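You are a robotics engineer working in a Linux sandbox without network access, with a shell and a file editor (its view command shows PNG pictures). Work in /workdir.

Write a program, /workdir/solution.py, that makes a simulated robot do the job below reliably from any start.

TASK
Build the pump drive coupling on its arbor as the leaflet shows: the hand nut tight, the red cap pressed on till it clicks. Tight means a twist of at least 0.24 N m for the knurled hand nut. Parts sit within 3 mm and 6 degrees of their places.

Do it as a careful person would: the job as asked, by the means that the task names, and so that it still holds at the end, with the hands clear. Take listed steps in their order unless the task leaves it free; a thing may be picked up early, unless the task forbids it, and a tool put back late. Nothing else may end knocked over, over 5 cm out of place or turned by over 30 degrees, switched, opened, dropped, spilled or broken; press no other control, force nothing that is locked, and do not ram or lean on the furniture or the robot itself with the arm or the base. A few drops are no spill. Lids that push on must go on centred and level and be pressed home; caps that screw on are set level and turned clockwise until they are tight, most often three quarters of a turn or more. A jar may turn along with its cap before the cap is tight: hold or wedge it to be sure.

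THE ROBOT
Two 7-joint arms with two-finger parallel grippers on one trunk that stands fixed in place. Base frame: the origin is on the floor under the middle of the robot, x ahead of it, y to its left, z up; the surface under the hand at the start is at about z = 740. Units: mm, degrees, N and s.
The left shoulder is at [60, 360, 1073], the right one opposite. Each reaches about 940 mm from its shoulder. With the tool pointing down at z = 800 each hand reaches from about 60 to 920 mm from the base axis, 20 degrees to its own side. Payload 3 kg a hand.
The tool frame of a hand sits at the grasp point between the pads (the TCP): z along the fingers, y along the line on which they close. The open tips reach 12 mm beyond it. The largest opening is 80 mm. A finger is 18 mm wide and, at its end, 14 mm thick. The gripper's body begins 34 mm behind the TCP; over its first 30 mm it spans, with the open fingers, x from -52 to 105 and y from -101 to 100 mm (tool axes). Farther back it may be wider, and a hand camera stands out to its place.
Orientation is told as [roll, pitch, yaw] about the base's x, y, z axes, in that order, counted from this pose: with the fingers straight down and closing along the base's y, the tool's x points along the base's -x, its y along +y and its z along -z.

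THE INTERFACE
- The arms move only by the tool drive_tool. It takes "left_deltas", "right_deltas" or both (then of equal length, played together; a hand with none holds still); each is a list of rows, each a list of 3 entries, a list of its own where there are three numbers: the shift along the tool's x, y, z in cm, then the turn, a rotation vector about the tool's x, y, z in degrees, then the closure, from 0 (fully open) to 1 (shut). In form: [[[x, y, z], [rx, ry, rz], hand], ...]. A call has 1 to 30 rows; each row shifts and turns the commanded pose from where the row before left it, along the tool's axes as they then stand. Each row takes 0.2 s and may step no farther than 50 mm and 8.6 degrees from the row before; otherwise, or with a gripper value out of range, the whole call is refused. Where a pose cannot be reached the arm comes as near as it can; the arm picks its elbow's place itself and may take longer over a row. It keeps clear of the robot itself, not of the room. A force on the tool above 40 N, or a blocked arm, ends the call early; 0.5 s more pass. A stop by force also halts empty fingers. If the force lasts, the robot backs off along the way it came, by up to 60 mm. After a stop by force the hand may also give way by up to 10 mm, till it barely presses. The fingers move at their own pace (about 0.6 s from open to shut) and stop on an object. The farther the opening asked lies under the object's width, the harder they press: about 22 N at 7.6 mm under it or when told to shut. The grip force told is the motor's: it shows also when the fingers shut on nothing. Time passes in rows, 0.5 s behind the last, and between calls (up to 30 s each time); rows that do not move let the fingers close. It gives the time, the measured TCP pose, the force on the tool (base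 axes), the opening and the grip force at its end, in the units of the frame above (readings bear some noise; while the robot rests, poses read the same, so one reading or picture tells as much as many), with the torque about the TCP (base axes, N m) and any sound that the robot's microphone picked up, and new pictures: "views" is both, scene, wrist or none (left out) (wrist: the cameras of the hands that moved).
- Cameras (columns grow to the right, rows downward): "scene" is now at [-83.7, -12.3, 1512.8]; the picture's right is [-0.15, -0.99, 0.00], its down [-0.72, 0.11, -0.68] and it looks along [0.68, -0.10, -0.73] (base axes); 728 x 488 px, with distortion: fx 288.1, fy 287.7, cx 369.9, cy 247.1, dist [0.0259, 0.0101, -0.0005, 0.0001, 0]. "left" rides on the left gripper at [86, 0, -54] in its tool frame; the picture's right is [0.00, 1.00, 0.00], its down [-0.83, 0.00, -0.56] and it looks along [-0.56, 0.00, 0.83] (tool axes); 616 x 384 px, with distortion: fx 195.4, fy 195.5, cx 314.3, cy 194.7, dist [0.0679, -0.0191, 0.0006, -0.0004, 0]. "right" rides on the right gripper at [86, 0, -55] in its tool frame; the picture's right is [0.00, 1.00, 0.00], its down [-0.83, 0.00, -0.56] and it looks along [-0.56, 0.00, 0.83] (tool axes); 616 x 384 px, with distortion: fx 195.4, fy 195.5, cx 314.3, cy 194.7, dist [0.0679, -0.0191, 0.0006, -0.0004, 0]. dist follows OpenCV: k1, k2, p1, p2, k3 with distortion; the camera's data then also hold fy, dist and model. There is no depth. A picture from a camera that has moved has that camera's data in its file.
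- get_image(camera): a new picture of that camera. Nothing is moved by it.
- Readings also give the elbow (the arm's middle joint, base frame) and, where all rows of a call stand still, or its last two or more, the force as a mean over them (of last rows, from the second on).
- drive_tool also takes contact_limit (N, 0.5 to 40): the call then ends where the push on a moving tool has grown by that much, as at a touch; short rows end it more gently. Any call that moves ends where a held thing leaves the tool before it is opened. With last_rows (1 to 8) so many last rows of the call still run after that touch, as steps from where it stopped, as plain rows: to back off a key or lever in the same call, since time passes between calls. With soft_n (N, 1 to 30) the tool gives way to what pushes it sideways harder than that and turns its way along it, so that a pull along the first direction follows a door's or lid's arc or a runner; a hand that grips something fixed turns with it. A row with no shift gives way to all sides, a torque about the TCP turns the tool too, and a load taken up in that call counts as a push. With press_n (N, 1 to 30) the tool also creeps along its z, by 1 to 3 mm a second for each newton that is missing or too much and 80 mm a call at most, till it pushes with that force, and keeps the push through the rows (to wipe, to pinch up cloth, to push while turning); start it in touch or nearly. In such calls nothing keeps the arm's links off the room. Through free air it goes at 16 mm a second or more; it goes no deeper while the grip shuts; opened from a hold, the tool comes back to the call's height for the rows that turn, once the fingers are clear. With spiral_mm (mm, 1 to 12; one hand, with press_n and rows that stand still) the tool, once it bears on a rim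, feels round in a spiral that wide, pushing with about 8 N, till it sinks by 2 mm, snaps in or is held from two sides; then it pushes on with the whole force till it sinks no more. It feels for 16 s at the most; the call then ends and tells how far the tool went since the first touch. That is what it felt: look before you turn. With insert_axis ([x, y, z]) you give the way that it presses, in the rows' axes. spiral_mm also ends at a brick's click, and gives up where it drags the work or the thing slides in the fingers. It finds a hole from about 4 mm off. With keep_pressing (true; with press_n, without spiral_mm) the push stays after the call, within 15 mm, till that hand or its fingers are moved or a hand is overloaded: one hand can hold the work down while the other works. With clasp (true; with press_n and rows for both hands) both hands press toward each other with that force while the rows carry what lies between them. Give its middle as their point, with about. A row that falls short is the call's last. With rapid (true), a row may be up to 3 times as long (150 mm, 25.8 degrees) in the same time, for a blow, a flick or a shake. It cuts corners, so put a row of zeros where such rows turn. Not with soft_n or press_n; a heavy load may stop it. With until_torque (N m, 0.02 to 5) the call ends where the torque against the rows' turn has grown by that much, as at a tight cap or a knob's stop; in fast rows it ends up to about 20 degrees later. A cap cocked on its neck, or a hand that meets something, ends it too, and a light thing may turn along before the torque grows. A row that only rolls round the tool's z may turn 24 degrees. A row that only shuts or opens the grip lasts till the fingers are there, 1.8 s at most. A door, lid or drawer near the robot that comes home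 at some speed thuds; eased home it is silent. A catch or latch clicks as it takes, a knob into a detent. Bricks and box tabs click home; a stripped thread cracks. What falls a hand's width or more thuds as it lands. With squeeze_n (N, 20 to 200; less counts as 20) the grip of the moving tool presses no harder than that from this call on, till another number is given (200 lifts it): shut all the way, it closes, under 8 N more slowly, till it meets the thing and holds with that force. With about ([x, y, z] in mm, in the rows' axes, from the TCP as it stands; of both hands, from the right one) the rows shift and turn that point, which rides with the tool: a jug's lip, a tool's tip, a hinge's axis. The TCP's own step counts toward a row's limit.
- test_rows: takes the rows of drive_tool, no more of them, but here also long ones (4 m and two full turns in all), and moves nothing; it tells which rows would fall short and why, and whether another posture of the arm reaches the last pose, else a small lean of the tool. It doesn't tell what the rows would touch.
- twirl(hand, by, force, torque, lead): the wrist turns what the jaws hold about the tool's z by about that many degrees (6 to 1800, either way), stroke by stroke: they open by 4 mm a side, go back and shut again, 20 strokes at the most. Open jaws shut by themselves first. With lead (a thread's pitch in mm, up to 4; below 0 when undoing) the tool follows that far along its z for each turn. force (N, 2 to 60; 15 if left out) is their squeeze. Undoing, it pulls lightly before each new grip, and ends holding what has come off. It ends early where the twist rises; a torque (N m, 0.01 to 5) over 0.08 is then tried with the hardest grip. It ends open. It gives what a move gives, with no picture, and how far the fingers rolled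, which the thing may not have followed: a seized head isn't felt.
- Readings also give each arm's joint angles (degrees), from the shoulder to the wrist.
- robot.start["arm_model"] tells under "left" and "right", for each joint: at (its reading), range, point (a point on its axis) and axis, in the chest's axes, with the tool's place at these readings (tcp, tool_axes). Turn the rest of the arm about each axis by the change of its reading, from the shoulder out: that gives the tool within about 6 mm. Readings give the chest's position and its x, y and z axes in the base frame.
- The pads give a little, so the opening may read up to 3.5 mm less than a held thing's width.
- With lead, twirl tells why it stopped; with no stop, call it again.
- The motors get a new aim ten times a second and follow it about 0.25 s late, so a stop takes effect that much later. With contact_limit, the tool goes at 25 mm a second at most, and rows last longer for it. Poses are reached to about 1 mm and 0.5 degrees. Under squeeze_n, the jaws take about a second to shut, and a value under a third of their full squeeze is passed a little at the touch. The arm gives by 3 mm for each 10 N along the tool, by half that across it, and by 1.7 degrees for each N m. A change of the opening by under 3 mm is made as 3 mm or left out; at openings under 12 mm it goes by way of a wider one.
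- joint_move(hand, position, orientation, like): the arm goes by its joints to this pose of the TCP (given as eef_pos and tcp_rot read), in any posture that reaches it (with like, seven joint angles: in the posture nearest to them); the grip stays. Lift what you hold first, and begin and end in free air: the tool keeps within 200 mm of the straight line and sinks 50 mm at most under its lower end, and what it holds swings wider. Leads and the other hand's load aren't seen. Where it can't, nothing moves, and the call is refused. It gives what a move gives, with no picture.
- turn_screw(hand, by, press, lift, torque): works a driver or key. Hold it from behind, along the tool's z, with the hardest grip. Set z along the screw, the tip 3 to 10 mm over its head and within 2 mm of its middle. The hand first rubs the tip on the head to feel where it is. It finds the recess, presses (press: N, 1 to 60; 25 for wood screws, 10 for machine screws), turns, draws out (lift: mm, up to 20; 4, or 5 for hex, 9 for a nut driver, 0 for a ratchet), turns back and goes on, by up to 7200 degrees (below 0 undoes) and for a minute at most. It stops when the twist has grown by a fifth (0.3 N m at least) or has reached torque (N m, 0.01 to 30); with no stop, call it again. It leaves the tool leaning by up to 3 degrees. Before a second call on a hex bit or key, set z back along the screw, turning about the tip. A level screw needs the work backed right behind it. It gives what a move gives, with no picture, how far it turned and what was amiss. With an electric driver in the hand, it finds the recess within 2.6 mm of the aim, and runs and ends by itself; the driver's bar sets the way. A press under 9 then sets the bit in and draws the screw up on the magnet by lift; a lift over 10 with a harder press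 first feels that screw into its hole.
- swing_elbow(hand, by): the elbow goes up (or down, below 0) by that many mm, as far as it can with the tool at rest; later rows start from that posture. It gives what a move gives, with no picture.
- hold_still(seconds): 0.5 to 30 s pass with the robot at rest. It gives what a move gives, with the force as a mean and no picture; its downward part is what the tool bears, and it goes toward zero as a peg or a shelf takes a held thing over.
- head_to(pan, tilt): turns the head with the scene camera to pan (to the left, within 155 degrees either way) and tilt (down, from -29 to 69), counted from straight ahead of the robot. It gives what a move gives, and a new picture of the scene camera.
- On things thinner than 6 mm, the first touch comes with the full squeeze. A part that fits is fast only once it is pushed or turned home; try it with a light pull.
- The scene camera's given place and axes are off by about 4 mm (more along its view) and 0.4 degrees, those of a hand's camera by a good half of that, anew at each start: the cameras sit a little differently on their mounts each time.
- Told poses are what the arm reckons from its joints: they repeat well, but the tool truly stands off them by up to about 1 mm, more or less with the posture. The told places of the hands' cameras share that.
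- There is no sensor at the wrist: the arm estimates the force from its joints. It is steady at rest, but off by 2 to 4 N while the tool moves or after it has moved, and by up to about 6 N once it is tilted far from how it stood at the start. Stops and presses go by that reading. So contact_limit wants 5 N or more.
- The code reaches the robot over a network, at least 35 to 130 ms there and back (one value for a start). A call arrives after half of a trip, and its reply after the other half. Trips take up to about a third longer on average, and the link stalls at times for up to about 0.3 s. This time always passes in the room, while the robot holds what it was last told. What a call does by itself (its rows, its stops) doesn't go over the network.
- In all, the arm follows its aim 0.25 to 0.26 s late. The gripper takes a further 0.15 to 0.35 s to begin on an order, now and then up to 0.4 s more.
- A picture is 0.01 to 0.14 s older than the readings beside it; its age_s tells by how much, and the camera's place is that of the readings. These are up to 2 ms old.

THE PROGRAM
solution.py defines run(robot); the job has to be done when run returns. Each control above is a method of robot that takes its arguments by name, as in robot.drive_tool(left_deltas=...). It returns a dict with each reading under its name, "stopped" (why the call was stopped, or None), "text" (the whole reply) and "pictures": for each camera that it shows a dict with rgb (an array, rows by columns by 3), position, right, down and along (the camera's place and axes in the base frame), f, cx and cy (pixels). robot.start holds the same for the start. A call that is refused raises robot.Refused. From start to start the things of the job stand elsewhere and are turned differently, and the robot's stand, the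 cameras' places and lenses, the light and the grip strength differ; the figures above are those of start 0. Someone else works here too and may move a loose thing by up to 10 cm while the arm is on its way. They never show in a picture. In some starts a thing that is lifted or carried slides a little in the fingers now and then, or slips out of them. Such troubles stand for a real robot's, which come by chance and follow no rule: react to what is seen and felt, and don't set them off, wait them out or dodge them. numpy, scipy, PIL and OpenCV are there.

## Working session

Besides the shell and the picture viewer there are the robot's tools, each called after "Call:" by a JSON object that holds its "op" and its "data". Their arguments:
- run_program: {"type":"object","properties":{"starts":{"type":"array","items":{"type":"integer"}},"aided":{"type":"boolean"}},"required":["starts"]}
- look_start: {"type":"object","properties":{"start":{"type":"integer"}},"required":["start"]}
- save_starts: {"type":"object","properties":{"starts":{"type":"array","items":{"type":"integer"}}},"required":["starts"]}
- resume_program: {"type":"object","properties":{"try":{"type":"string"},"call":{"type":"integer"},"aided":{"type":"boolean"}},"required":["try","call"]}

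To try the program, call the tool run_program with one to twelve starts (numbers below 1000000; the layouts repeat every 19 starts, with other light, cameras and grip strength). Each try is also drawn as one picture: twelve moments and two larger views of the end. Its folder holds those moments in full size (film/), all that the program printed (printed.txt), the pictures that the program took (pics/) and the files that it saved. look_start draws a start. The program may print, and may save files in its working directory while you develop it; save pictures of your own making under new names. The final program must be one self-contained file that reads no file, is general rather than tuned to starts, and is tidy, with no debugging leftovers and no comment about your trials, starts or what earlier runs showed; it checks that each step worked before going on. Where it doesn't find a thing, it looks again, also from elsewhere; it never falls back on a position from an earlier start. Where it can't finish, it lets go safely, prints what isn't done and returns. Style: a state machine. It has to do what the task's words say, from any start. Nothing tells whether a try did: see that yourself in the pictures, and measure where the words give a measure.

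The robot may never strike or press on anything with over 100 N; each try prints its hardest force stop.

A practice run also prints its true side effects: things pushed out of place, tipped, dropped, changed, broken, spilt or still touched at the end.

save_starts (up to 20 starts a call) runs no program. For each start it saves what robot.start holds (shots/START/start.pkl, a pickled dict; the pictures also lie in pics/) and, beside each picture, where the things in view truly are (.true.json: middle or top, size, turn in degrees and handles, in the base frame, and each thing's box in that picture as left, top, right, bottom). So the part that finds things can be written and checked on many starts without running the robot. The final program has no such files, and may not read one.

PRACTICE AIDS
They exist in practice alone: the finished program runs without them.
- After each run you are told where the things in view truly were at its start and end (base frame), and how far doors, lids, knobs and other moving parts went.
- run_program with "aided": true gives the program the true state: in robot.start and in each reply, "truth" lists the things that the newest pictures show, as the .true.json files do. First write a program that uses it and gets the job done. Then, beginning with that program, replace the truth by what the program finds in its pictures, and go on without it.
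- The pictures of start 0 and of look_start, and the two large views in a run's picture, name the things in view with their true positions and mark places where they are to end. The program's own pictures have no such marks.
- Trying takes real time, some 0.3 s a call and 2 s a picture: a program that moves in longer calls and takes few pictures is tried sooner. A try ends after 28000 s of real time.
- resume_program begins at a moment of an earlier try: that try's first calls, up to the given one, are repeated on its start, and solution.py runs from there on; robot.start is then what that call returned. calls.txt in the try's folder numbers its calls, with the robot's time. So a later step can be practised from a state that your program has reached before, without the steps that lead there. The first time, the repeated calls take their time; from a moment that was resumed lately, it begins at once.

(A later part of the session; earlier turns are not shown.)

```bash
cd /workdir; d=$(ls -d runs/* | tail -1); head -n -22 $d/printed.txt | grep -v "lift" | sed 's/ rot \[[^]]*\]//; s/ T \[[^]]*\]//; s/stopped in row//; s/F changed by as much as was asked; ../touch/' | cut -c1-260
```

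```text
cal [ 636.38 -113.72  740.3 ] 0.1237583358977683 0.7401714324951172 [ 4.07 -0.35 -0.52 -0.4   0.07  0.07]
drive hub [0.65 0.7  0.34] 66.02682388861163 0.7978227138519287
inhand [ 0.28 -0.17 -0.08] [-0.09 -0.05 -0.8 ] 0.840942919254303
-175.90306555271388
[21] down1 [ 636.1 -112.3  823.1] F [ 1.4 -0.2 -0.6] w 39.5 22.1
   [22]  9 (left hand): touch
[22] down2 [ 635.3 -113.7  803.3] F [ 0.5 -0.7 -2.6] w 39.5 22.1
z 34.95075759508234
   [23] the left tool went since the first touch: [-0.7, 0.0, -9.4] |  5 (left hand): it sank and bears again, or is held from two sides; the commanded pose is now the measured one
[23] spiral [ 634.6 -113.9  792.8] F [ 1.8 -1.  -0.1] w 39.5 21.9
z 24.5 dt 3.0
[([635.0, -115.0, 777.0], 90.0, 0)]
collar [1.14 1.5  0.33] 168.0 0.7467528581619263
inhand [-0.62 -0.27  0.44] [-0.14  0.36  0.  ] 0.792573869228363
   [37] stops so far: 1, the hardest at 40 N |  11 (left hand): F passed its limit at 40 N (the readings are from after the stop); the commanded pose is now the measured one
[37] down1 [ 636.1 -114.9  834.2] F [-0.2 -0.3 -0.9] w 35.3 21.8
   [38] stops so far: 1, the hardest at 40 N
   [39] stops so far: 1, the hardest at 40 N
[([635.0, -115.0, 795.0], 78.0, 0)]
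   [41] stops so far: 1, the hardest at 40 N
   [43] stops so far: 1, the hardest at 40 N
pin [1.42 1.5  0.01] -89.99999999999999 0.42383506894111633
   [45] stops so far: 1, the hardest at 40 N
   [46] stops so far: 1, the hardest at 40 N
   [47] stops so far: 1, the hardest at 40 N
inhand [ 0.35 -0.3   0.32] [-0.6   0.34 -0.  ] 0.5555806159973145
   [49] stops so far: 1, the hardest at 40 N
   [51] stops so far: 1, the hardest at 40 N |  7 (left hand): touch
[51] down [663.5 -87.8 812.2] F [-0.3  0.5  0.1] w 11.4 22.0
z 34.200000000000045
   [52] the left tool went since the first touch: [-0.9, 0.8, -8.4] | stops so far: 1, the hardest at 40 N |  5 (left hand): it sank and bears again, or is held from two sides; the commanded pose is now the measured one
[52] spiral [663.4 -87.1 803.9] F [-1.3 -0.7  1.8] w 11.4 22.1
z 25.9 dt 2.6000000000000085
   [54] stops so far: 1, the hardest at 40 N
   [55] stops so far: 1, the hardest at 40 N
[([761.0, -117.0, 762.0], -132.0, 0), ([662.0, -88.0, 788.0], -65.0, 0), ([627.0, 174.0, 762.0], -58.0, 0), ([464.0, -88.0, 762.0], -160.0, 0)]
   [57] stops so far: 1, the hardest at 40 N
   [59] stops so far: 1, the hardest at 40 N
pin [1.48 1.4  0.03] -58.00000000000001 0.50547194480896
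   [61] stops so far: 1, the hardest at 40 N
   [62] stops so far: 1, the hardest at 40 N
   [63] stops so far: 1, the hardest at 40 N
inhand [0.43 0.62 0.25] [ 0.28 -0.24  0.  ] 0.7610399127006531
   [65] stops so far: 1, the hardest at 40 N
   [66] stops so far: 1, the hardest at 40 N
   [68] stops so far: 1, the hardest at 40 N |  7 (left hand): touch
[68] down [611.  -85.3 813.4] F [ 0.  -1.6  0.3] w 11.4 21.5
z 35.39999999999998
   [69] the left tool went since the first touch: [-0.7, -1.3, -10.0] | stops so far: 1, the hardest at 40 N |  5 (left hand): it sank and bears again, or is held from two sides; the commanded pose is now the measured one
[69] spiral [610.  -86.7 803.1] F [-0.7  0.   0. ] w 11.4 21.7
z 25.1 dt 4.200000000000003
   [71] stops so far: 1, the hardest at 40 N
   [72] stops so far: 1, the hardest at 40 N
[([761.0, -117.0, 762.0], -132.0, 0), ([662.0, -89.0, 788.0], -66.0, 0), ([610.0, -88.0, 788.0], 98.0, 0), ([464.0, -88.0, 762.0], -160.0, 0)]
   [74] stops so far: 1, the hardest at 40 N
   [75] stops so far: 1, the hardest at 40 N
   [77] stops so far: 1, the hardest at 40 N
pin [ 1.65  0.64 -0.04] -160.0 0.7633498311042786
   [79] stops so far: 1, the hardest at 40 N
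   [80] stops so far: 1, the hardest at 40 N
   [81] stops so far: 1, the hardest at 40 N
inhand [ 0.83  0.58 -0.11] [-0.26 -0.49  0.  ] 0.8009870052337646
   [83] stops so far: 1, the hardest at 40 N
   [84] stops so far: 1, the hardest at 40 N
   [86] stops so far: 1, the hardest at 40 N |  11 (left hand): touch
[86] down [ 609.1 -142.4  803.9] F [-0.4 -1.2  0.9] w 11.4 21.9
z 25.899999999999977
   [87] the left tool went since the first touch: [1.9, 2.8, 0.4] | stops so far: 1, the hardest at 40 N |  5 (left hand): it sank and bears again, or is held from two sides; the commanded pose is now the measured one
[87] spiral [ 611.1 -139.5  804.2] F [-0.7 -1.2 -0.7] w 11.0 22.1
z 26.2 dt 8.900000000000006
   [89] stops so far: 1, the hardest at 40 N
   [90] stops so far: 1, the hardest at 40 N
[([761.0, -117.0, 762.0], -132.0, 0), ([661.0, -88.0, 788.0], -64.0, 0), ([609.0, -88.0, 788.0], 100.0, 0), ([609.0, -141.0, 788.0], 81.0, 0)]
   [92] stops so far: 1, the hardest at 40 N
   [93] stops so far: 1, the hardest at 40 N
   [94] stops so far: 1, the hardest at 40 N
   [96] stops so far: 1, the hardest at 40 N
   [98] stops so far: 1, the hardest at 40 N
   [100] stops so far: 1, the hardest at 40 N
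cal [ 633.26 -116.25  738.74] -0.2738369733335688 0.6437963843345642 [ 1.65  0.58 -1.83 -0.02  0.15  0.01]
   [102] stops so far: 1, the hardest at 40 N
   [103] stops so far: 1, the hardest at 40 N
   [105] stops so far: 1, the hardest at 40 N
pin [-2.48 -1.12 -0.03] -132.0 0.7065385580062866
   [107] stops so far: 1, the hardest at 40 N
   [108] stops so far: 1, the hardest at 40 N
   [109] stops so far: 1, the hardest at 40 N
inhand [ 1.08  0.56 -0.02] [ 0.1  -1.18 -0.  ] 0.47796767950057983
   [111] stops so far: 1, the hardest at 40 N
   [113] stops so far: 1, the hardest at 40 N |  10 (right hand): touch
[113] down [ 659.4 -141.9  804.2] F [-0.7  1.9  0.4] w 11.0 21.7
z 26.200000000000045
   [114] the right tool went since the first touch: [3.4, 1.9, -1.4] | stops so far: 1, the hardest at 40 N
[114] spiral [ 662.7 -140.   802.6] F [-6.  -3.5  6. ] w 11.4 22.0
z 24.6 dt 17.200000000000017
   [116] stops so far: 1, the hardest at 40 N
   [117] stops so far: 1, the hardest at 40 N
[([662.0, -140.0, 788.0], -145.0, 0), ([660.0, -88.0, 788.0], -63.0, 0), ([608.0, -89.0, 788.0], 102.0, 0), ([610.0, -142.0, 788.0], 83.0, 0)]
   [119] stops so far: 1, the hardest at 40 N
   [121] stops so far: 1, the hardest at 40 N
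bush [-3.04 -1.4  -0.05] 105.00000000000001 0.7387796640396118
   [123] stops so far: 1, the hardest at 40 N
   [124] stops so far: 1, the hardest at 40 N
   [125] stops so far: 1, the hardest at 40 N
inhand [ 2.03  0.4  -0.61] [-0.08 -2.22  0.  ] 0.7568588256835938
   [127] stops so far: 1, the hardest at 40 N
   [129] stops so far: 1, the hardest at 40 N |  5 (right hand): touch
[129] down [662.4 -90.2 837.5] F [-0.2  0.4 -1.4] w 23.6 21.8
z 68.5
   [130] the right tool went since the first touch: [-1.3, -0.1, -32.9] | stops so far: 1, the hardest at 40 N |  5 (right hand): it sank and bears again, or is held from two sides; the commanded pose is now the measured one
[130] spiral [661.  -89.3 804.2] F [0.5 1.2 1.5] w 23.6 21.7
z 35.2 dt 6.799999999999983
   [132] stops so far: 1, the hardest at 40 N
   [133] stops so far: 1, the hardest at 40 N
[([661.0, -88.0, 793.0], 129.0, 0), ([749.0, -57.0, 757.0], 65.0, 0), ([827.0, -422.0, 757.0], -90.0, 0), ([486.0, -396.0, 757.0], -148.0, 0)]
   [135] stops so far: 1, the hardest at 40 N
   [137] stops so far: 1, the hardest at 40 N
bush [-2.92 -1.38 -0.02] 65.0 0.7323806881904602
   [139] stops so far: 1, the hardest at 40 N
   [140] stops so far: 1, the hardest at 40 N
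   [141] stops so far: 1, the hardest at 40 N
inhand [ 1.95 -0.07 -0.73] [-0.1  -2.24 -0.  ] 0.692524254322052
   [143] stops so far: 1, the hardest at 40 N
   [144] stops so far: 1, the hardest at 40 N
   [146] stops so far: 1, the hardest at 40 N |  4 (right hand): touch
[146] down [607.3 -90.3 838.7] F [ 0.3  0.9 -0.1] w 22.8 21.6
z 69.70000000000005
   [148] stops so far: 1, the hardest at 40 N
   [149] stops so far: 1, the hardest at 40 N
[([661.0, -88.0, 793.0], 129.0, 0), ([608.0, -89.0, 793.0], 174.0, 0), ([827.0, -422.0, 757.0], -90.0, 0), ([486.0, -396.0, 757.0], -148.0, 0)]
   [151] stops so far: 1, the hardest at 40 N
   [153] stops so far: 1, the hardest at 40 N
bush [-1.18 -1.86  0.06] -89.99999999999999 0.8612304925918579
   [155] stops so far: 1, the hardest at 40 N
   [156] stops so far: 1, the hardest at 40 N
   [157] stops so far: 1, the hardest at 40 N
inhand [ 0.81  1.08 -0.4 ] [-0.01 -1.05  0.  ] 0.8387096524238586
   [159] stops so far: 1, the hardest at 40 N
   [161] stops so far: 1, the hardest at 40 N |  11 (right hand): touch
[161] down [ 606.7 -142.1  808.5] F [-0.2  1.6 -0.4] w 23.2 22.3
z 36.60769515458662
   [163] stops so far: 1, the hardest at 40 N
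   [164] stops so far: 1, the hardest at 40 N
[([661.0, -88.0, 793.0], 127.0, 0), ([608.0, -88.0, 793.0], 173.0, 0), ([608.0, -141.0, 793.0], -55.0, 0), ([486.0, -396.0, 757.0], -148.0, 0)]
   [166] stops so far: 1, the hardest at 40 N
   [167] stops so far: 1, the hardest at 40 N
   [169] stops so far: 1, the hardest at 40 N
bush [-2.91 -1.2  -0.07] -148.0 0.753174901008606
   [171] stops so far: 1, the hardest at 40 N
   [172] stops so far: 1, the hardest at 40 N
   [173] stops so far: 1, the hardest at 40 N
inhand [ 2.14 -0.25 -1.11] [ 0.01 -0.08 -0.  ] 0.7535231113433838
```

```bash
cd /workdir && ls . dev runs && cat mk.sh && cat dev/p00_head.py dev/p10_geom.py dev/p20_models.py
```

```text
.:
dev
mk.sh
pics
runs
shots
solution.py
start0
summ.py
summ2.py

dev:
dbg.py
dims.py
dv.py
e1.py
e2.py
e3.py
e4.py
geo.py
lib0.py
meas0.py
mont.py
mounts.pkl
mounts2.pkl
p00_head.py
p10_geom.py
p20_models.py
p30_view.py
p50_arm.py
t1.py
t2.py
t3.py
truth.py
x1.py
x2.py

runs:
002_start0
003_start0
004_start0
005_start12
005_start13
005_start15
005_start4
006_start0
007_start0
#!/bin/sh
cat dev/p[0-9][0-9]_*.py dev/dbg.py dev/$1.py > solution.py
"""Builds the pump drive coupling on its arbor."""

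import itertools

import cv2
import numpy as np
from scipy import ndimage
from scipy.spatial.transform import Rotation


# ---------------------------------------------------------------- geometry

UP = np.array([0.0, 0.0, 1.0])
FINGERS_DOWN = np.diag([-1.0, 1.0, -1.0])


def turn(vector):
    """Rotation matrix of a rotation vector in degrees."""
    return Rotation.from_rotvec(np.asarray(vector, float), degrees=True).as_matrix()


def rotvec(matrix):
    return Rotation.from_matrix(matrix).as_rotvec(degrees=True)


def wrap(angle, period=360.0):
    return (angle + period / 2) % period - period / 2


def heading(vector):
    return float(np.degrees(np.arctan2(vector[1], vector[0])))


def flat(angle):
    """Level unit vector with this heading."""
    return np.array([np.cos(np.radians(angle)), np.sin(np.radians(angle)), 0.0])


def norm(vector):
    return float(np.linalg.norm(vector))


def attitude(yaw, tilt=0.0):
    """Tool axes for a yaw and a tilt about the closing line; a tilt above 0 raises the camera."""
    return turn([0, 0, yaw]) @ turn([0, tilt, 0]) @ FINGERS_DOWN


class Pose:
    """A frame: its origin p and its axes R."""

    def __init__(self, p, R=None):
        self.p = np.array(p, float)
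        self.R = np.eye(3) if R is None else np.array(R, float)

    def __mul__(self, other):
        return Pose(self.out(other.p), self.R @ other.R)

    def inverse(self):
        return Pose(-self.R.T @ self.p, self.R.T)

    def out(self, points):
        return np.asarray(points, float) @ self.R.T + self.p

    def into(self, points):
        return (np.asarray(points, float) - self.p) @ self.R

    def shifted(self, shift):
        return Pose(self.p + shift, self.R)

    def raised(self, height):
        return self.shifted(height * UP)

    def nudged(self, six):
        """Shifted and turned along its own axes."""
        return self * Pose(six[:3], turn(six[3:]))

    @property
    def yaw(self):
        return heading(self.R[:, 0])


def upright(x, y, z, yaw=0.0):
    return Pose([x, y, z], turn([0, 0, yaw]))


class Solid:
    """A cylinder (one size: its radius) or a box (two half sizes) that stands along z."""

    def __init__(self, size, z0, z1, at=(0.0, 0.0), hole=False, foot=True):
        self.round = np.isscalar(size)
        self.half = np.array([size, size] if self.round else size, float)
        self.z0, self.z1, self.at = z0, z1, np.array(at, float)
        self.hole, self.foot = hole, foot

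    def distance(self, points):
        """Distance of points from the solid, below 0 inside it."""
        xy = points[..., :2] - self.at
        if self.round:
            side = np.linalg.norm(xy, axis=-1) - self.half[0]
        else:
            over = np.abs(xy) - self.half
            side = np.linalg.norm(np.maximum(over, 0), axis=-1) + np.minimum(over.max(-1), 0)
        end = np.maximum(self.z0 - points[..., 2], points[..., 2] - self.z1)
        return np.hypot(np.maximum(side, 0), np.maximum(end, 0)) + np.minimum(np.maximum(side, end), 0)

    def hides(self, points, eye, grow):
        """Which points have the solid, grown by so much, between them and the eye."""
        ray = eye - points
        ray = np.where(np.abs(ray) < 1e-9, 1e-9, ray)
        a, b = (self.z0 - grow - points[:, 2]) / ray[:, 2], (self.z1 + grow - points[:, 2]) / ray[:, 2]
        enter, leave = np.maximum(np.minimum(a, b), 0), np.minimum(np.maximum(a, b), 1)
        xy, half = points[:, :2] - self.at, self.half + grow
        if self.round:
            square = (ray[:, :2] ** 2).sum(1)
            middle = -(xy * ray[:, :2]).sum(1) / square
            reach = middle ** 2 - ((xy ** 2).sum(1) - half[0] ** 2) / square
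            root = np.sqrt(np.maximum(reach, 0))
            return np.maximum(enter, middle - root) < np.minimum(leave, middle + root)
        a, b = (-half - xy) / ray[:, :2], (half - xy) / ray[:, :2]
        return np.maximum(enter, np.minimum(a, b).max(1)) < np.minimum(leave, np.maximum(a, b).min(1))

    def outline(self, eye, step):
        """Points on the edges as seen from the eye, and the edges' directions there."""
        if self.round:
            radius = self.half[0]
            angle = np.linspace(0, 2 * np.pi, 4 * max(3, int(1.6 * radius / step)), endpoint=False)
            normal = np.c_[np.cos(angle), np.sin(angle)]
            rim = radius * normal
            away = eye[:2] - self.at
            corners = np.zeros((0, 2))
            if norm(away) > 1.3 * radius:
                side = np.arctan2(away[1], away[0]) + np.array([-1, 1]) * np.arccos(radius / norm(away))
                corners = radius * np.c_[np.cos(side), np.sin(side)]
        else:
            rim, normal = [], []
            for face in np.array([[1, 0], [0, 1], [-1, 0], [0, -1]]):
                along = np.abs(face[::-1])
                length = along @ self.half - 1.5
                for s in np.linspace(-length, length, max(3, int(2 * length / step))):
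                    rim.append(face * self.half + s * along)
                    normal.append(face)
            rim, normal = np.array(rim), np.array(normal, float)
            corners = np.array([[1, 1], [1, -1], [-1, 1], [-1, -1]]) * self.half
        rim = rim + self.at
        along = np.c_[-normal[:, 1], normal[:, 0], np.zeros(len(rim))]
        points, ways = [np.c_[rim, np.full(len(rim), self.z1)]], [along]
        if not self.hole:
            if self.foot:
                points.append(np.c_[rim, np.full(len(rim), self.z0)])
                ways.append(along)
            for z in np.arange(self.z0 + 2, self.z1 - 1.9, step):
                points.append(np.c_[corners + self.at, np.full(len(corners), z)])
                ways.append(np.tile(UP, (len(corners), 1)))
        return np.vstack(points), np.vstack(ways)


def hidden(points, eye, bodies, grow):
    """Which points are hidden from the eye by the bodies: pairs of solids and their pose."""
    mask = np.zeros(len(points), bool)
    for solids, pose in bodies:
        local, local_eye = pose.into(points), pose.into(eye)
        for solid in solids:
            if not solid.hole:
                mask |= solid.hides(local, local_eye, grow)
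    return mask


# ---------------------------------------------------------------- the kit and the hand (mm)

BENCH = 740.0
DIAGONALS = [np.array(s) / np.sqrt(2) for s in ((1, 1), (-1, 1), (-1, -1), (1, -1))]
PIN_CIRCLE = 37.0

ARBOR = [Solid((61.9, 79.9), 0, 9.6), Solid(29.8, 9.6, 23.2), Solid((10, 10), 23.2, 46.5), Solid(7.75, 46.5, 88.2),
         Solid(5.8, 88.2, 126.2)]

SHAPES = {
    "drive hub": [Solid(51.85, 0, 11.6), Solid(19.8, 11.6, 25.6, foot=False), Solid((10.6, 10.6), 0, 25.6, hole=True)]
    + [Solid(6.5, 0, 11.6, PIN_CIRCLE * d, hole=True) for d in DIAGONALS],
    "collar": [Solid(17.5, 0, 9.8), Solid(8.9, 0, 9.8, hole=True)],
    "pin": [Solid(5.9, 0, 43)],
    "bush": [Solid(11.7, 0, 33), Solid(6.4, 0, 33, hole=True)],
    "pump hub": [Solid(51.8, 0, 11.6), Solid(19.9, 11.6, 31.4, foot=False), Solid(8.4, 0, 31.4, hole=True)]
    + [Solid(13.5, 0, 11.6, PIN_CIRCLE * d, hole=True) for d in DIAGONALS],
    "washer": [Solid(15.8, 0, 3.6), Solid(6.4, 0, 3.6, hole=True)],
    "nut": [Solid(16.7, 4, 15.8), Solid(5.95, 0, 15.8, hole=True)],
    "cap": [Solid(8.2, 0, 13.3)],
}


def fingers(width):
    """The two fingers at this opening, in the tool's frame."""
    solids = []
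    for side in (-1, 1):
        solids.append(Solid((9.5, 8), -10, 12, (0, side * (width / 2 + 7))))
        solids.append(Solid((11, 12), -40, -10, (0, side * (width / 2 + 15))))
    return solids


PALM = [Solid((23, 102), -126, -34)]
```

```bash
cd /workdir && cat dev/p30_view.py dev/p50_arm.py
```

```text
# ---------------------------------------------------------------- pictures and edge fitting

class View:
    """A picture with its camera. mount holds the camera's corrections; hand is the tool's pose."""

    def __init__(self, picture, mount=None, hand=None, width=80.0):
        self.rgb = picture["rgb"].astype(np.float32)
        self.smooth = cv2.GaussianBlur(self.rgb, (0, 0), 0.6)
        axes = np.array([picture["right"], picture["down"], picture["along"]], float).T
        self.told = Pose(picture["position"], Rotation.from_matrix(axes).as_matrix())
        self.focal = np.array([picture["f"], picture.get("fy", picture["f"])])
        self.centre = np.array([picture["cx"], picture["cy"]])
        self.dist = np.array(picture.get("dist", np.zeros(5)), float)
        self.size = np.array(self.rgb.shape[1::-1])
        self.hand = hand
        self.blockers = [] if hand is None else [(fingers(width) + PALM, hand)]
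        self.correct(np.zeros(6) if mount is None else mount)

    def correct(self, mount):
        self.camera = self.told.nudged(mount)
        self.eye = self.camera.p

    def project(self, points, camera=None):
        local = (camera or self.camera).into(points)
        xy = np.clip(local[..., :2] / np.maximum(local[..., 2:], 1.0), -1.75, 1.75)
        x, y = xy[..., 0], xy[..., 1]
        k1, k2, p1, p2, k3 = self.dist
        r2 = x * x + y * y
        gain = 1 + r2 * (k1 + r2 * (k2 + r2 * k3))
        bent = np.stack([x * gain + 2 * p1 * x * y + p2 * (r2 + 2 * x * x),
                         y * gain + p1 * (r2 + 2 * y * y) + 2 * p2 * x * y], -1)
        return np.where(r2[..., None] < 3.0, bent * self.focal + self.centre, -50.0)

    def inside(self, pixels, border=6):
        return ((pixels >= border) & (pixels < self.size - 1 - border)).all(-1)

    def sees(self, points, bodies=()):
        return self.inside(self.project(points)) & ~hidden(points, self.eye, self.blockers + list(bodies), 1.5)

    def sample(self, image, pixels):
        shape = pixels.shape[:-1]
        flat_pixels = pixels.reshape(-1, 2).astype(np.float32)
        pad = -len(flat_pixels) % 1024
        grid = np.vstack([flat_pixels, np.zeros((pad, 2), np.float32)]).reshape(-1, 1024, 2)
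        values = cv2.remap(image, grid, None, cv2.INTER_LINEAR, borderMode=cv2.BORDER_REPLICATE)
        return values.reshape(-1, *image.shape[2:])[:len(flat_pixels)].reshape(*shape, *image.shape[2:])

    def edge_points(self, solids, pose, bodies=(), spacing=3.0):
        """The model's edge points that are in view (model frame), their pixels and their normals."""
        eye = pose.into(self.eye)
        step = max(1.2, spacing * norm(eye) / self.focal[0])
        points, ways = map(np.vstack, zip(*[solid.outline(eye, step) for solid in solids]))
        keep = ~hidden(points, eye, [(solids, Pose(np.zeros(3)))], -0.15) & self.sees(pose.out(points), bodies)
        points, ways = points[keep], ways[keep]
        pixels = self.project(pose.out(points))
        along = self.project(pose.out(points + 0.5 * ways)) - pixels
        along /= np.linalg.norm(along, axis=1, keepdims=True) + 1e-9
        return points, pixels, np.c_[-along[:, 1], along[:, 0]]

    def find_edges(self, pixels, normals, reach):
        """Offset along each normal to the likeliest edge within reach, and that edge's contrast."""
        offsets = np.arange(-np.ceil(reach) - 1, np.ceil(reach) + 1.1, 0.5)
        tangents = np.c_[normals[:, 1], -normals[:, 0]]
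        spots = (pixels[:, None, None] + offsets[None, :, None, None] * normals[:, None, None]
                 + np.array([-1.0, 0.0, 1.0])[None, None, :, None] * tangents[:, None, None])
        profile = self.sample(self.smooth, spots).mean(2)
        slope = np.linalg.norm(profile[:, 2:] - profile[:, :-2], axis=-1)
        slope /= 20 + profile.mean((1, 2))[:, None]
        peak = (slope[:, 1:-1] >= slope[:, 2:]) & (slope[:, 1:-1] > slope[:, :-2])
        rank = peak * np.sqrt(slope[:, 1:-1]) * np.exp(-0.7 * (offsets[2:-2] / reach) ** 2)
        best, rows = rank.argmax(1), np.arange(len(pixels))
        before, at, after = slope[rows, best], slope[rows, best + 1], slope[rows, best + 2]
        fraction = np.clip(0.5 * (after - before) / np.maximum(2 * at - before - after, 1e-6), -0.5, 0.5)
        return offsets[2:-2][best] + 0.5 * fraction, at * peak[rows, best]


class Fit:
    """A fitted pose, the share of the model's edges that the pictures bear out, and their number."""

    def __init__(self, pose, support=0.0, count=0, mount=None):
        self.pose, self.support, self.count, self.mount = pose, support, count, mount


def fit_model(views, solids, pose, slack, bodies=(), reaches=(5, 3, 2, 1.5, 1.5), mount_slack=None):
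    """Moves a model till its edges lie on those of the views.

    slack tells how far the pose may be off along and about its own axes (0: not at all).
    With mount_slack, the corrections of the views' camera are fitted as well.
    """
    slack = np.r_[slack, np.zeros(6) if mount_slack is None else mount_slack].astype(float)
    free = np.flatnonzero(slack)
    values = np.zeros(12)
    support, count = 0.0, 0

    def pixels_at(view, points, trial):
        camera = None if mount_slack is None else view.told.nudged(trial[6:])
        return view.project(pose.nudged(trial[:6]).out(points), camera)

    for reach in reaches:
        slopes, gaps, contrasts = [], [], []
        for view in views:
            if mount_slack is not None:
                view.correct(values[6:])
            points, pixels, normals = view.edge_points(solids, pose.nudged(values[:6]), bodies)
            if len(points):
                gap, contrast = view.find_edges(pixels, normals, reach)
                slopes.append(np.stack([((pixels_at(view, points, values + 0.05 * np.eye(12)[k]) - pixels)
                                         * normals).sum(1) / 0.05 for k in free], 1))
                gaps.append(gap)
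                contrasts.append(contrast)
        if sum(map(len, gaps)) < 8:
            return Fit(pose)
        slope, gap, contrast = np.vstack(slopes), np.concatenate(gaps), np.concatenate(contrasts)
        trust = np.clip((contrast - 0.02) / 0.10, 0, 1)
        change = np.zeros(len(free))
        for width in (reach, 0.6 * reach, 0.4 * reach, 0.3 * reach):
            weight = trust / (1 + ((gap - slope @ change) / width) ** 2) ** 2
            change = np.linalg.solve((slope.T * weight) @ slope + np.diag(slack[free] ** -2),
                                     (slope.T * weight) @ gap - values[free] / slack[free] ** 2)
        values[free] += change
        support = float(np.mean(trust * (np.abs(gap - slope @ change) < 0.9)))
        count = len(gap)
    if mount_slack is not None:
        for view in views:
            view.correct(values[6:])
    return Fit(pose.nudged(values[:6]), support, count, values[6:])


# ---------------------------------------------------------------- the arms

class Aim:
    """A tool pose as place, yaw and tilt. The yaw counts whole turns, so it tells the wrist's way."""

    def __init__(self, p, yaw, tilt=0.0):
        self.p, self.yaw, self.tilt = np.array(p, float), float(yaw), float(tilt)

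    @property
    def pose(self):
        return Pose(self.p, attitude(self.yaw, self.tilt))

    def shifted(self, shift):
        return Aim(self.p + shift, self.yaw, self.tilt)

    def raised(self, height):
        return self.shifted(height * UP)

    def at_height(self, z):
        return self.raised(z - self.p[2])

    def toward(self, other, share):
        return Aim(self.p + share * (other.p - self.p), self.yaw + share * (other.yaw - self.yaw),
                   self.tilt + share * (other.tilt - self.tilt))


class Arm:
    """One arm: keeps track of its commanded pose and turns aims into rows."""

    def __init__(self, robot, name):
        self.robot, self.name = robot, name
        self.side = 1 if name == "left" else -1
        self.shoulder = np.array([60.0, 360.0 * self.side, 1073.0])
        self.mount = np.zeros(6)
        self.closure = 0.0
        self.aim = Aim(np.zeros(3), 0.0)
        self.read(robot.start)
        self.adopt(self.pose)

    def read(self, reply):
        self.reply = reply
        self.pose = Pose(reply[self.name + "_eef_pos"],
                         Rotation.from_euler("xyz", reply[self.name + "_tcp_rot"], degrees=True).as_matrix()
                         @ FINGERS_DOWN)
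        self.force = np.array(reply[self.name + "_ft_force"], float)
        self.torque = np.array(reply[self.name + "_ft_torque"], float)
        self.width = float(reply[self.name + "_width"])
        return reply

    def adopt(self, pose):
        """Takes this as the commanded pose."""
        self.command = pose
        yaw = self.aim.yaw + wrap(heading(pose.R[:, 1]) - 90 - self.aim.yaw)
        tilt = np.degrees(np.arctan2(-pose.R[:, 2] @ flat(yaw), -pose.R[2, 2]))
        self.aim = Aim(pose.p, yaw, tilt)
        self.doubt = 1.0

    def plan_rows(self, aims, step):
        poses, start = [], self.aim
        for aim in aims:
            swing = np.hypot(aim.yaw - start.yaw, aim.tilt - start.tilt)
            count = int(np.ceil(max(norm(aim.p - start.p) / step, swing / 7.5, 1e-6)))
            shares = np.arange(1, count + 1) / count
            if step > 20 and norm(aim.p - start.p) > 20:
                shares = np.r_[0.4 / count, shares[:-1], 1 - 0.3 / count, 1]
            poses += [start.toward(aim, share) for share in shares]
            start = aim
        return poses

    def row(self, start, end):
        return [(start.into(end.p) / 10).tolist(), rotvec(start.R.T @ end.R).tolist(), float(self.closure)]

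    def drive(self, rows, **options):
        return self.read(self.robot.drive_tool(**{self.name + "_deltas": rows}, **options))

    def still(self, count):
        return [self.row(self.command, self.command)] * count

    def move(self, *aims, step=44.0, rest=0, free=True, **options):
        """Goes through the aims; gives the reason of a stop, or None. free: nothing pushes the hand."""
        waypoints = self.plan_rows(aims, step) + [aims[-1]] * rest
        for first in range(0, len(waypoints), 30):
            batch = waypoints[first:first + 30]
            poses = [self.command] + [aim.pose for aim in batch]
            stopped = self.drive([self.row(a, b) for a, b in zip(poses, poses[1:])], **options)["stopped"]
            if stopped:
                self.aim = min(batch, key=lambda aim: norm(aim.p - self.pose.p) + norm(rotvec(aim.pose.R.T @ self.pose.R)))
                self.adopt(Pose(self.pose.p, self.aim.pose.R) if "row's line" in stopped else self.pose)
                return stopped
            self.doubt += 0.01 + (0.0006 * norm(poses[-1].p - poses[0].p)) ** 2
            self.aim, self.command = batch[-1], poses[-1]
        if free:
            gain = self.doubt / (self.doubt + 0.12)
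            self.doubt *= 1 - gain
            self.command = Pose(self.command.p + gain * (self.pose.p - self.command.p),
                                turn(0.6 * gain * rotvec(self.pose.R @ self.command.R.T)) @ self.command.R)
        return None

    def open_to(self, width, rest=0, **options):
        self.closure = float(np.clip(1 - width / 80.0, 0, 1))
        return self.drive(self.still(1 + rest), **options)

    def look(self):
        reply = self.robot.get_image(camera=self.name)
        return View(reply["pictures"][self.name], self.mount, self.pose, self.width)
```

```bash
cd /workdir && cat dev/dbg.py dev/x2.py dev/dv.py dev/truth.py dev/mont.py
```

```text
import pickle
np.set_printoptions(precision=2,suppress=True,linewidth=200)
NM={'square-bore drive hub':'drive hub','spacer collar':'collar','drive pin':'pin','coupling bush':'bush','pump-side hub':'pump hub','thrust washer':'washer','knurled hand nut':'nut','thread guard cap':'cap'}
class Spy:
    def __init__(s,r): s._r=r; s.n=0; s.start=r.start; s.Refused=r.Refused; s.last=r.start; s.tag=''; s.note={}
    def __getattr__(s,k):
        f=getattr(s._r,k)
        def g(**a):
            r=f(**a); s.n+=1
            if k=='get_image':
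                pickle.dump(dict(pic=r['pictures'][a['camera']],last={x:y for x,y in s.last.items() if x!='pictures'},truth=r.get('truth'),h=a['camera'],**s.note),open(f"v{s.n:03d}_{a['camera'][0]}_{s.tag}.pkl",'wb'))
                s.truth=r.get('truth')
            elif k!='test_rows':
                s.last=r
                extra=[l for l in r['text'].split('\n') if not l.startswith(('left','right','chest','head','time_s','truth'))]
                if extra: print(f'   [{s.n}]',' | '.join(extra)[:330].replace('the force on the tool','F').replace("the commanded pose now lies on the row's line, as far along as the tool got",'..'))
            return r
        return g
def show(a,tag=''):
    print(f'[{a.robot.n}]',tag,a.pose.p,'rot',rotvec(a.pose.R@a.aim.pose.R.T),'F',a.force,'T',a.torque,'w',a.width,a.reply[a.name+'_finger_force'])
def calibrate(a,ax,ay):
    vs=[]
    a.move(Aim([ax,ay,950],0))
    for yaw,tilt in [(0,0),(90,0),(180,0),(170,45)]:
        a.move(Aim([ax,ay,905],-a.side*yaw,tilt),rest=2); vs.append(a.look())
    f=fit_model(vs,ARBOR,upright(ax,ay,BENCH),[10,10,.7,0,0,3],reaches=(9,7,5,3,2,1.5,1.5),mount_slack=[3,3,3,.3,.3,.3])
    a.mount=f.mount; a.fix=f.pose; print('cal',f.pose.p,f.pose.yaw,f.support,f.mount)
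    a.move(Aim([ax,ay,950],-a.side*90))
def low(tilt): return 12*np.cos(np.radians(tilt))+9*abs(np.sin(np.radians(tilt)))
def pick(a,t,yaw,tilt,tip,dia,off=0,**k):
    kind=NM[t['name']]; S=SHAPES[kind]; a.robot.tag='pick'+kind.replace(' ','')
    P=upright(*t['centre'][:2],t['foot_top_z'][0],t['yaw'])
    def grasp(P): return Aim(P.p+UP*(tip+low(tilt))+flat(yaw)*2*tilt/45,yaw,tilt)
    a.closure=0
    g=grasp(P); a.move(a.aim.at_height(930),g.at_height(930),g.raised(60),rest=2); v=[a.look()]
    sl=[5,5,.3,0,0,5*('hub' in kind)]
    f=fit_model(v,S,P,sl); 
    a.closure=1-(dia+20)/80
    a.move(grasp(f.pose).raised(25),rest=2); v.append(a.look())
    f=fit_model(v,S,f.pose,sl); print(kind,f.pose.p-P.p,f.pose.yaw,f.support)
    g=grasp(f.pose).shifted(off*flat(yaw)); a.move(g,step=10,contact_limit=8)
    a.open_to(0,**k)
    held=a.pose.inverse()*f.pose
    a.move(g.raised(20),step=10,rest=2); show(a,'lift')
    f2=fit_model([a.look()],S,a.pose*held,[2,2,1,2,2,3*('hub' in kind)],reaches=(3,2,1.5,1.5))
    d=(a.pose*held).inverse()*f2.pose; print('inhand',upright(0,0,0,yaw).into(f2.pose.p-(a.pose*held).p),upright(0,0,0,yaw).into(rotvec(f2.pose.R@(a.pose*held).R.T)),f2.support)
    a.robot.tag='put'+kind.replace(' ','')
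    return upright(*g.p,yaw).inverse()*f.pose
def target(a,rel,xy,z,yaw,tilt):
    return Aim(np.r_[xy[:2],z]-turn([0,0,yaw])@rel.p,yaw,tilt)
def tr(a,name):
    a.look(); print([(t['centre'],t['yaw'],t['tilt']) for t in a.robot.truth if t['name']==name])

def spiral(a,rel,n=10,mm=3,rows=5,**k):
    t0=a.reply['time_s']
    a.drive(a.still(rows),press_n=n,spiral_mm=mm,insert_axis=(a.command.R.T@-UP).tolist(),**k); a.adopt(a.pose); show(a,'spiral'); print('z',round(a.pose.p[2]+rel.p[2]-BENCH,1),'dt',a.reply['time_s']-t0)
def run(robot):
    robot=Spy(robot); L,R=Arm(robot,'left'),Arm(robot,'right'); T=robot.start['truth']
    by=lambda n:[t for t in T if t['name']==n]
    R.move(Aim([420,-400,1000],0))
    a=L; calibrate(a,635,-115); F=a.fix
    rel=pick(a,by('square-bore drive hub')[0],-200,45,13.5,40)
    yaw=-200+wrap(F.yaw-rel.yaw+200,90); print(yaw)
    g=target(a,rel,F.p+[1.5,1,0],BENCH+135,yaw,45)
    a.move(a.aim.at_height(g.p[2]+10),g.raised(10),g,rest=2)
    a.move(g.raised(-80),step=8,contact_limit=8); show(a,'down1')
    a.move(g.raised(-116),step=3,contact_limit=8); show(a,'down2'); print('z',a.pose.p[2]+rel.p[2]-BENCH)
    spiral(a,rel)
    a.open_to(60)
    a.move(g,rest=2); tr(a,'square-bore drive hub')
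    rel=pick(a,by('spacer collar')[0],0,0,1.5,35)
    g=target(a,rel,F.p+[1.5,0,0],BENCH+135,-90,0)
    a.move(a.aim.at_height(g.p[2]+10),g.raised(10),g,rest=2)
    a.move(g.at_height(835),step=5,contact_limit=16); show(a,'down1')
    a.open_to(50)
    a.move(g,rest=2); tr(a,'spacer collar')
    for t,ang,yaw,off in [(by('drive pin')[1],45,25,[2,0,0]),(by('drive pin')[2],135,-205,[0,2.5,0]),(by('drive pin')[3],225,-115,[0,0,0]),(by('drive pin')[0],315,-25,[0,0,0])]:
        if ang==315:
            a.move(a.aim.at_height(950),Aim([420,400,1000],0)); a=R; calibrate(a,635,-115); F=a.fix
            rel=pick(a,t,0,0,26,12)
        else: rel=pick(a,t,0,0,26,12,off=2*(ang==225))
        xy=F.out(PIN_CIRCLE*flat(ang))+off
        g=target(a,rel,xy,BENCH+42,yaw,0)
        a.move(a.aim.at_height(930),g.at_height(930),g.at_height(880),g,rest=2); a.look()
        a.move(g.raised(-22),step=2,contact_limit=8); show(a,'down'); print('z',a.pose.p[2]+rel.p[2]-BENCH)
        spiral(a,rel); a.look()
        a.open_to(30)
        a.move(g.at_height(880),rest=2); tr(a,'drive pin')
    for k,ang,yaw,off,py,pt in [(0,45,25,[2,0,0],0,0),(1,135,115,[0,0,0],0,0),(2,225,205,[0,1,0],170,30),(3,315,-25,[0,0,0],0,0)]:
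        rel=pick(a,by('coupling bush')[k],py,pt,17,23)
        xy=F.out(PIN_CIRCLE*flat(ang))+off
        g=target(a,rel,xy,BENCH+76,yaw,pt)
        a.move(a.aim.at_height(930),g.at_height(930),g.at_height(880),g,rest=2); a.look()
        a.move(g.raised(-44),step=4,contact_limit=8); show(a,'down'); print('z',a.pose.p[2]+rel.p[2]-BENCH)
        if k==0: spiral(a,rel)
        a.look()
        a.open_to(38)
        a.move(g.at_height(880),rest=2); tr(a,'coupling bush')
    rel=pick(a,by('pump-side hub')[0],0,0,22,40)
    yaw=wrap(F.yaw-rel.yaw,90)
    g=target(a,rel,F.p,BENCH+135,yaw,0)
    a.move(a.aim.at_height(g.p[2]+10),g.raised(10),g,rest=2); a.look()
    a.move(g.raised(-78),step=4,contact_limit=8); show(a,'down1'); print('z',a.pose.p[2]+rel.p[2]-BENCH); a.look()
    a.open_to(60)
    a.move(g,rest=2); tr(a,'pump-side hub')
import glob,pickle,sys,os,json
sys.path.insert(0,'/workdir/dev')
from mont import mont
for f in sorted(glob.glob('/workdir/dev/p[0-4][0-9]_*.py')): exec(compile(open(f).read(),f,'exec'))
def rd(L,h): return Pose(L[h+'_eef_pos'],Rotation.from_euler('xyz',L[h+'_tcp_rot'],degrees=True).as_matrix()@FINGERS_DOWN)
def LV(f,h,mount=None):
    d=pickle.load(open(f,'rb')); L=d['last']
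    return View(d['pic'],mount,rd(L,h),L[h+'_width'])
def over(v,items,size=400,centre=None,half=None,bodies=()):
    px=[v.edge_points(s,p,bodies)[1] for s,p in items]; px=np.vstack(px) if px else np.zeros((0,2))
    if centre is None: 
        centre=(px.max(0)+px.min(0))/2 if len(px) else v.size/2
    if half is None: half=np.ptp(px,axis=0).max()/2+10 if len(px) else 190
    k=size/2/half; M=np.array([[-k,0,size/2+k*centre[0]],[0,-k,size/2+k*centre[1]]])
    im=cv2.warpAffine(v.rgb.astype(np.uint8),M,(size,size),flags=cv2.INTER_CUBIC)
    for q in px@M[:,:2].T+M[:,2]: cv2.circle(im,(int(q[0]*8),int(q[1]*8)),8,(0,255,0),-1,cv2.LINE_AA,3)
    return im
np.set_printoptions(precision=2,suppress=True,linewidth=200)
import json
def things(s):
    T={}
    for c in ['scene','left','right']:
        for t in json.load(open(f'/workdir/shots/{s}/pics/000_{c}.true.json'))['things']:
            T[(t['name'],tuple(t['centre']))]=t
    return list(T.values())
import sys,pickle,numpy as np,cv2
def load(f):
    if f.endswith('.pkl'): return pickle.load(open(f,'rb'))['pic']['rgb']
    return cv2.imread(f)[:,:,::-1]
def mont(ims,cols,out):
    h=max(i.shape[0] for i in ims); w=max(i.shape[1] for i in ims)
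    rows=(len(ims)+cols-1)//cols
    M=np.zeros((rows*h,cols*w,3),np.uint8)
    for k,i in enumerate(ims): M[k//cols*h:k//cols*h+i.shape[0],k%cols*w:k%cols*w+i.shape[1]]=i
    cv2.imwrite(out,M[:,:,::-1])
```

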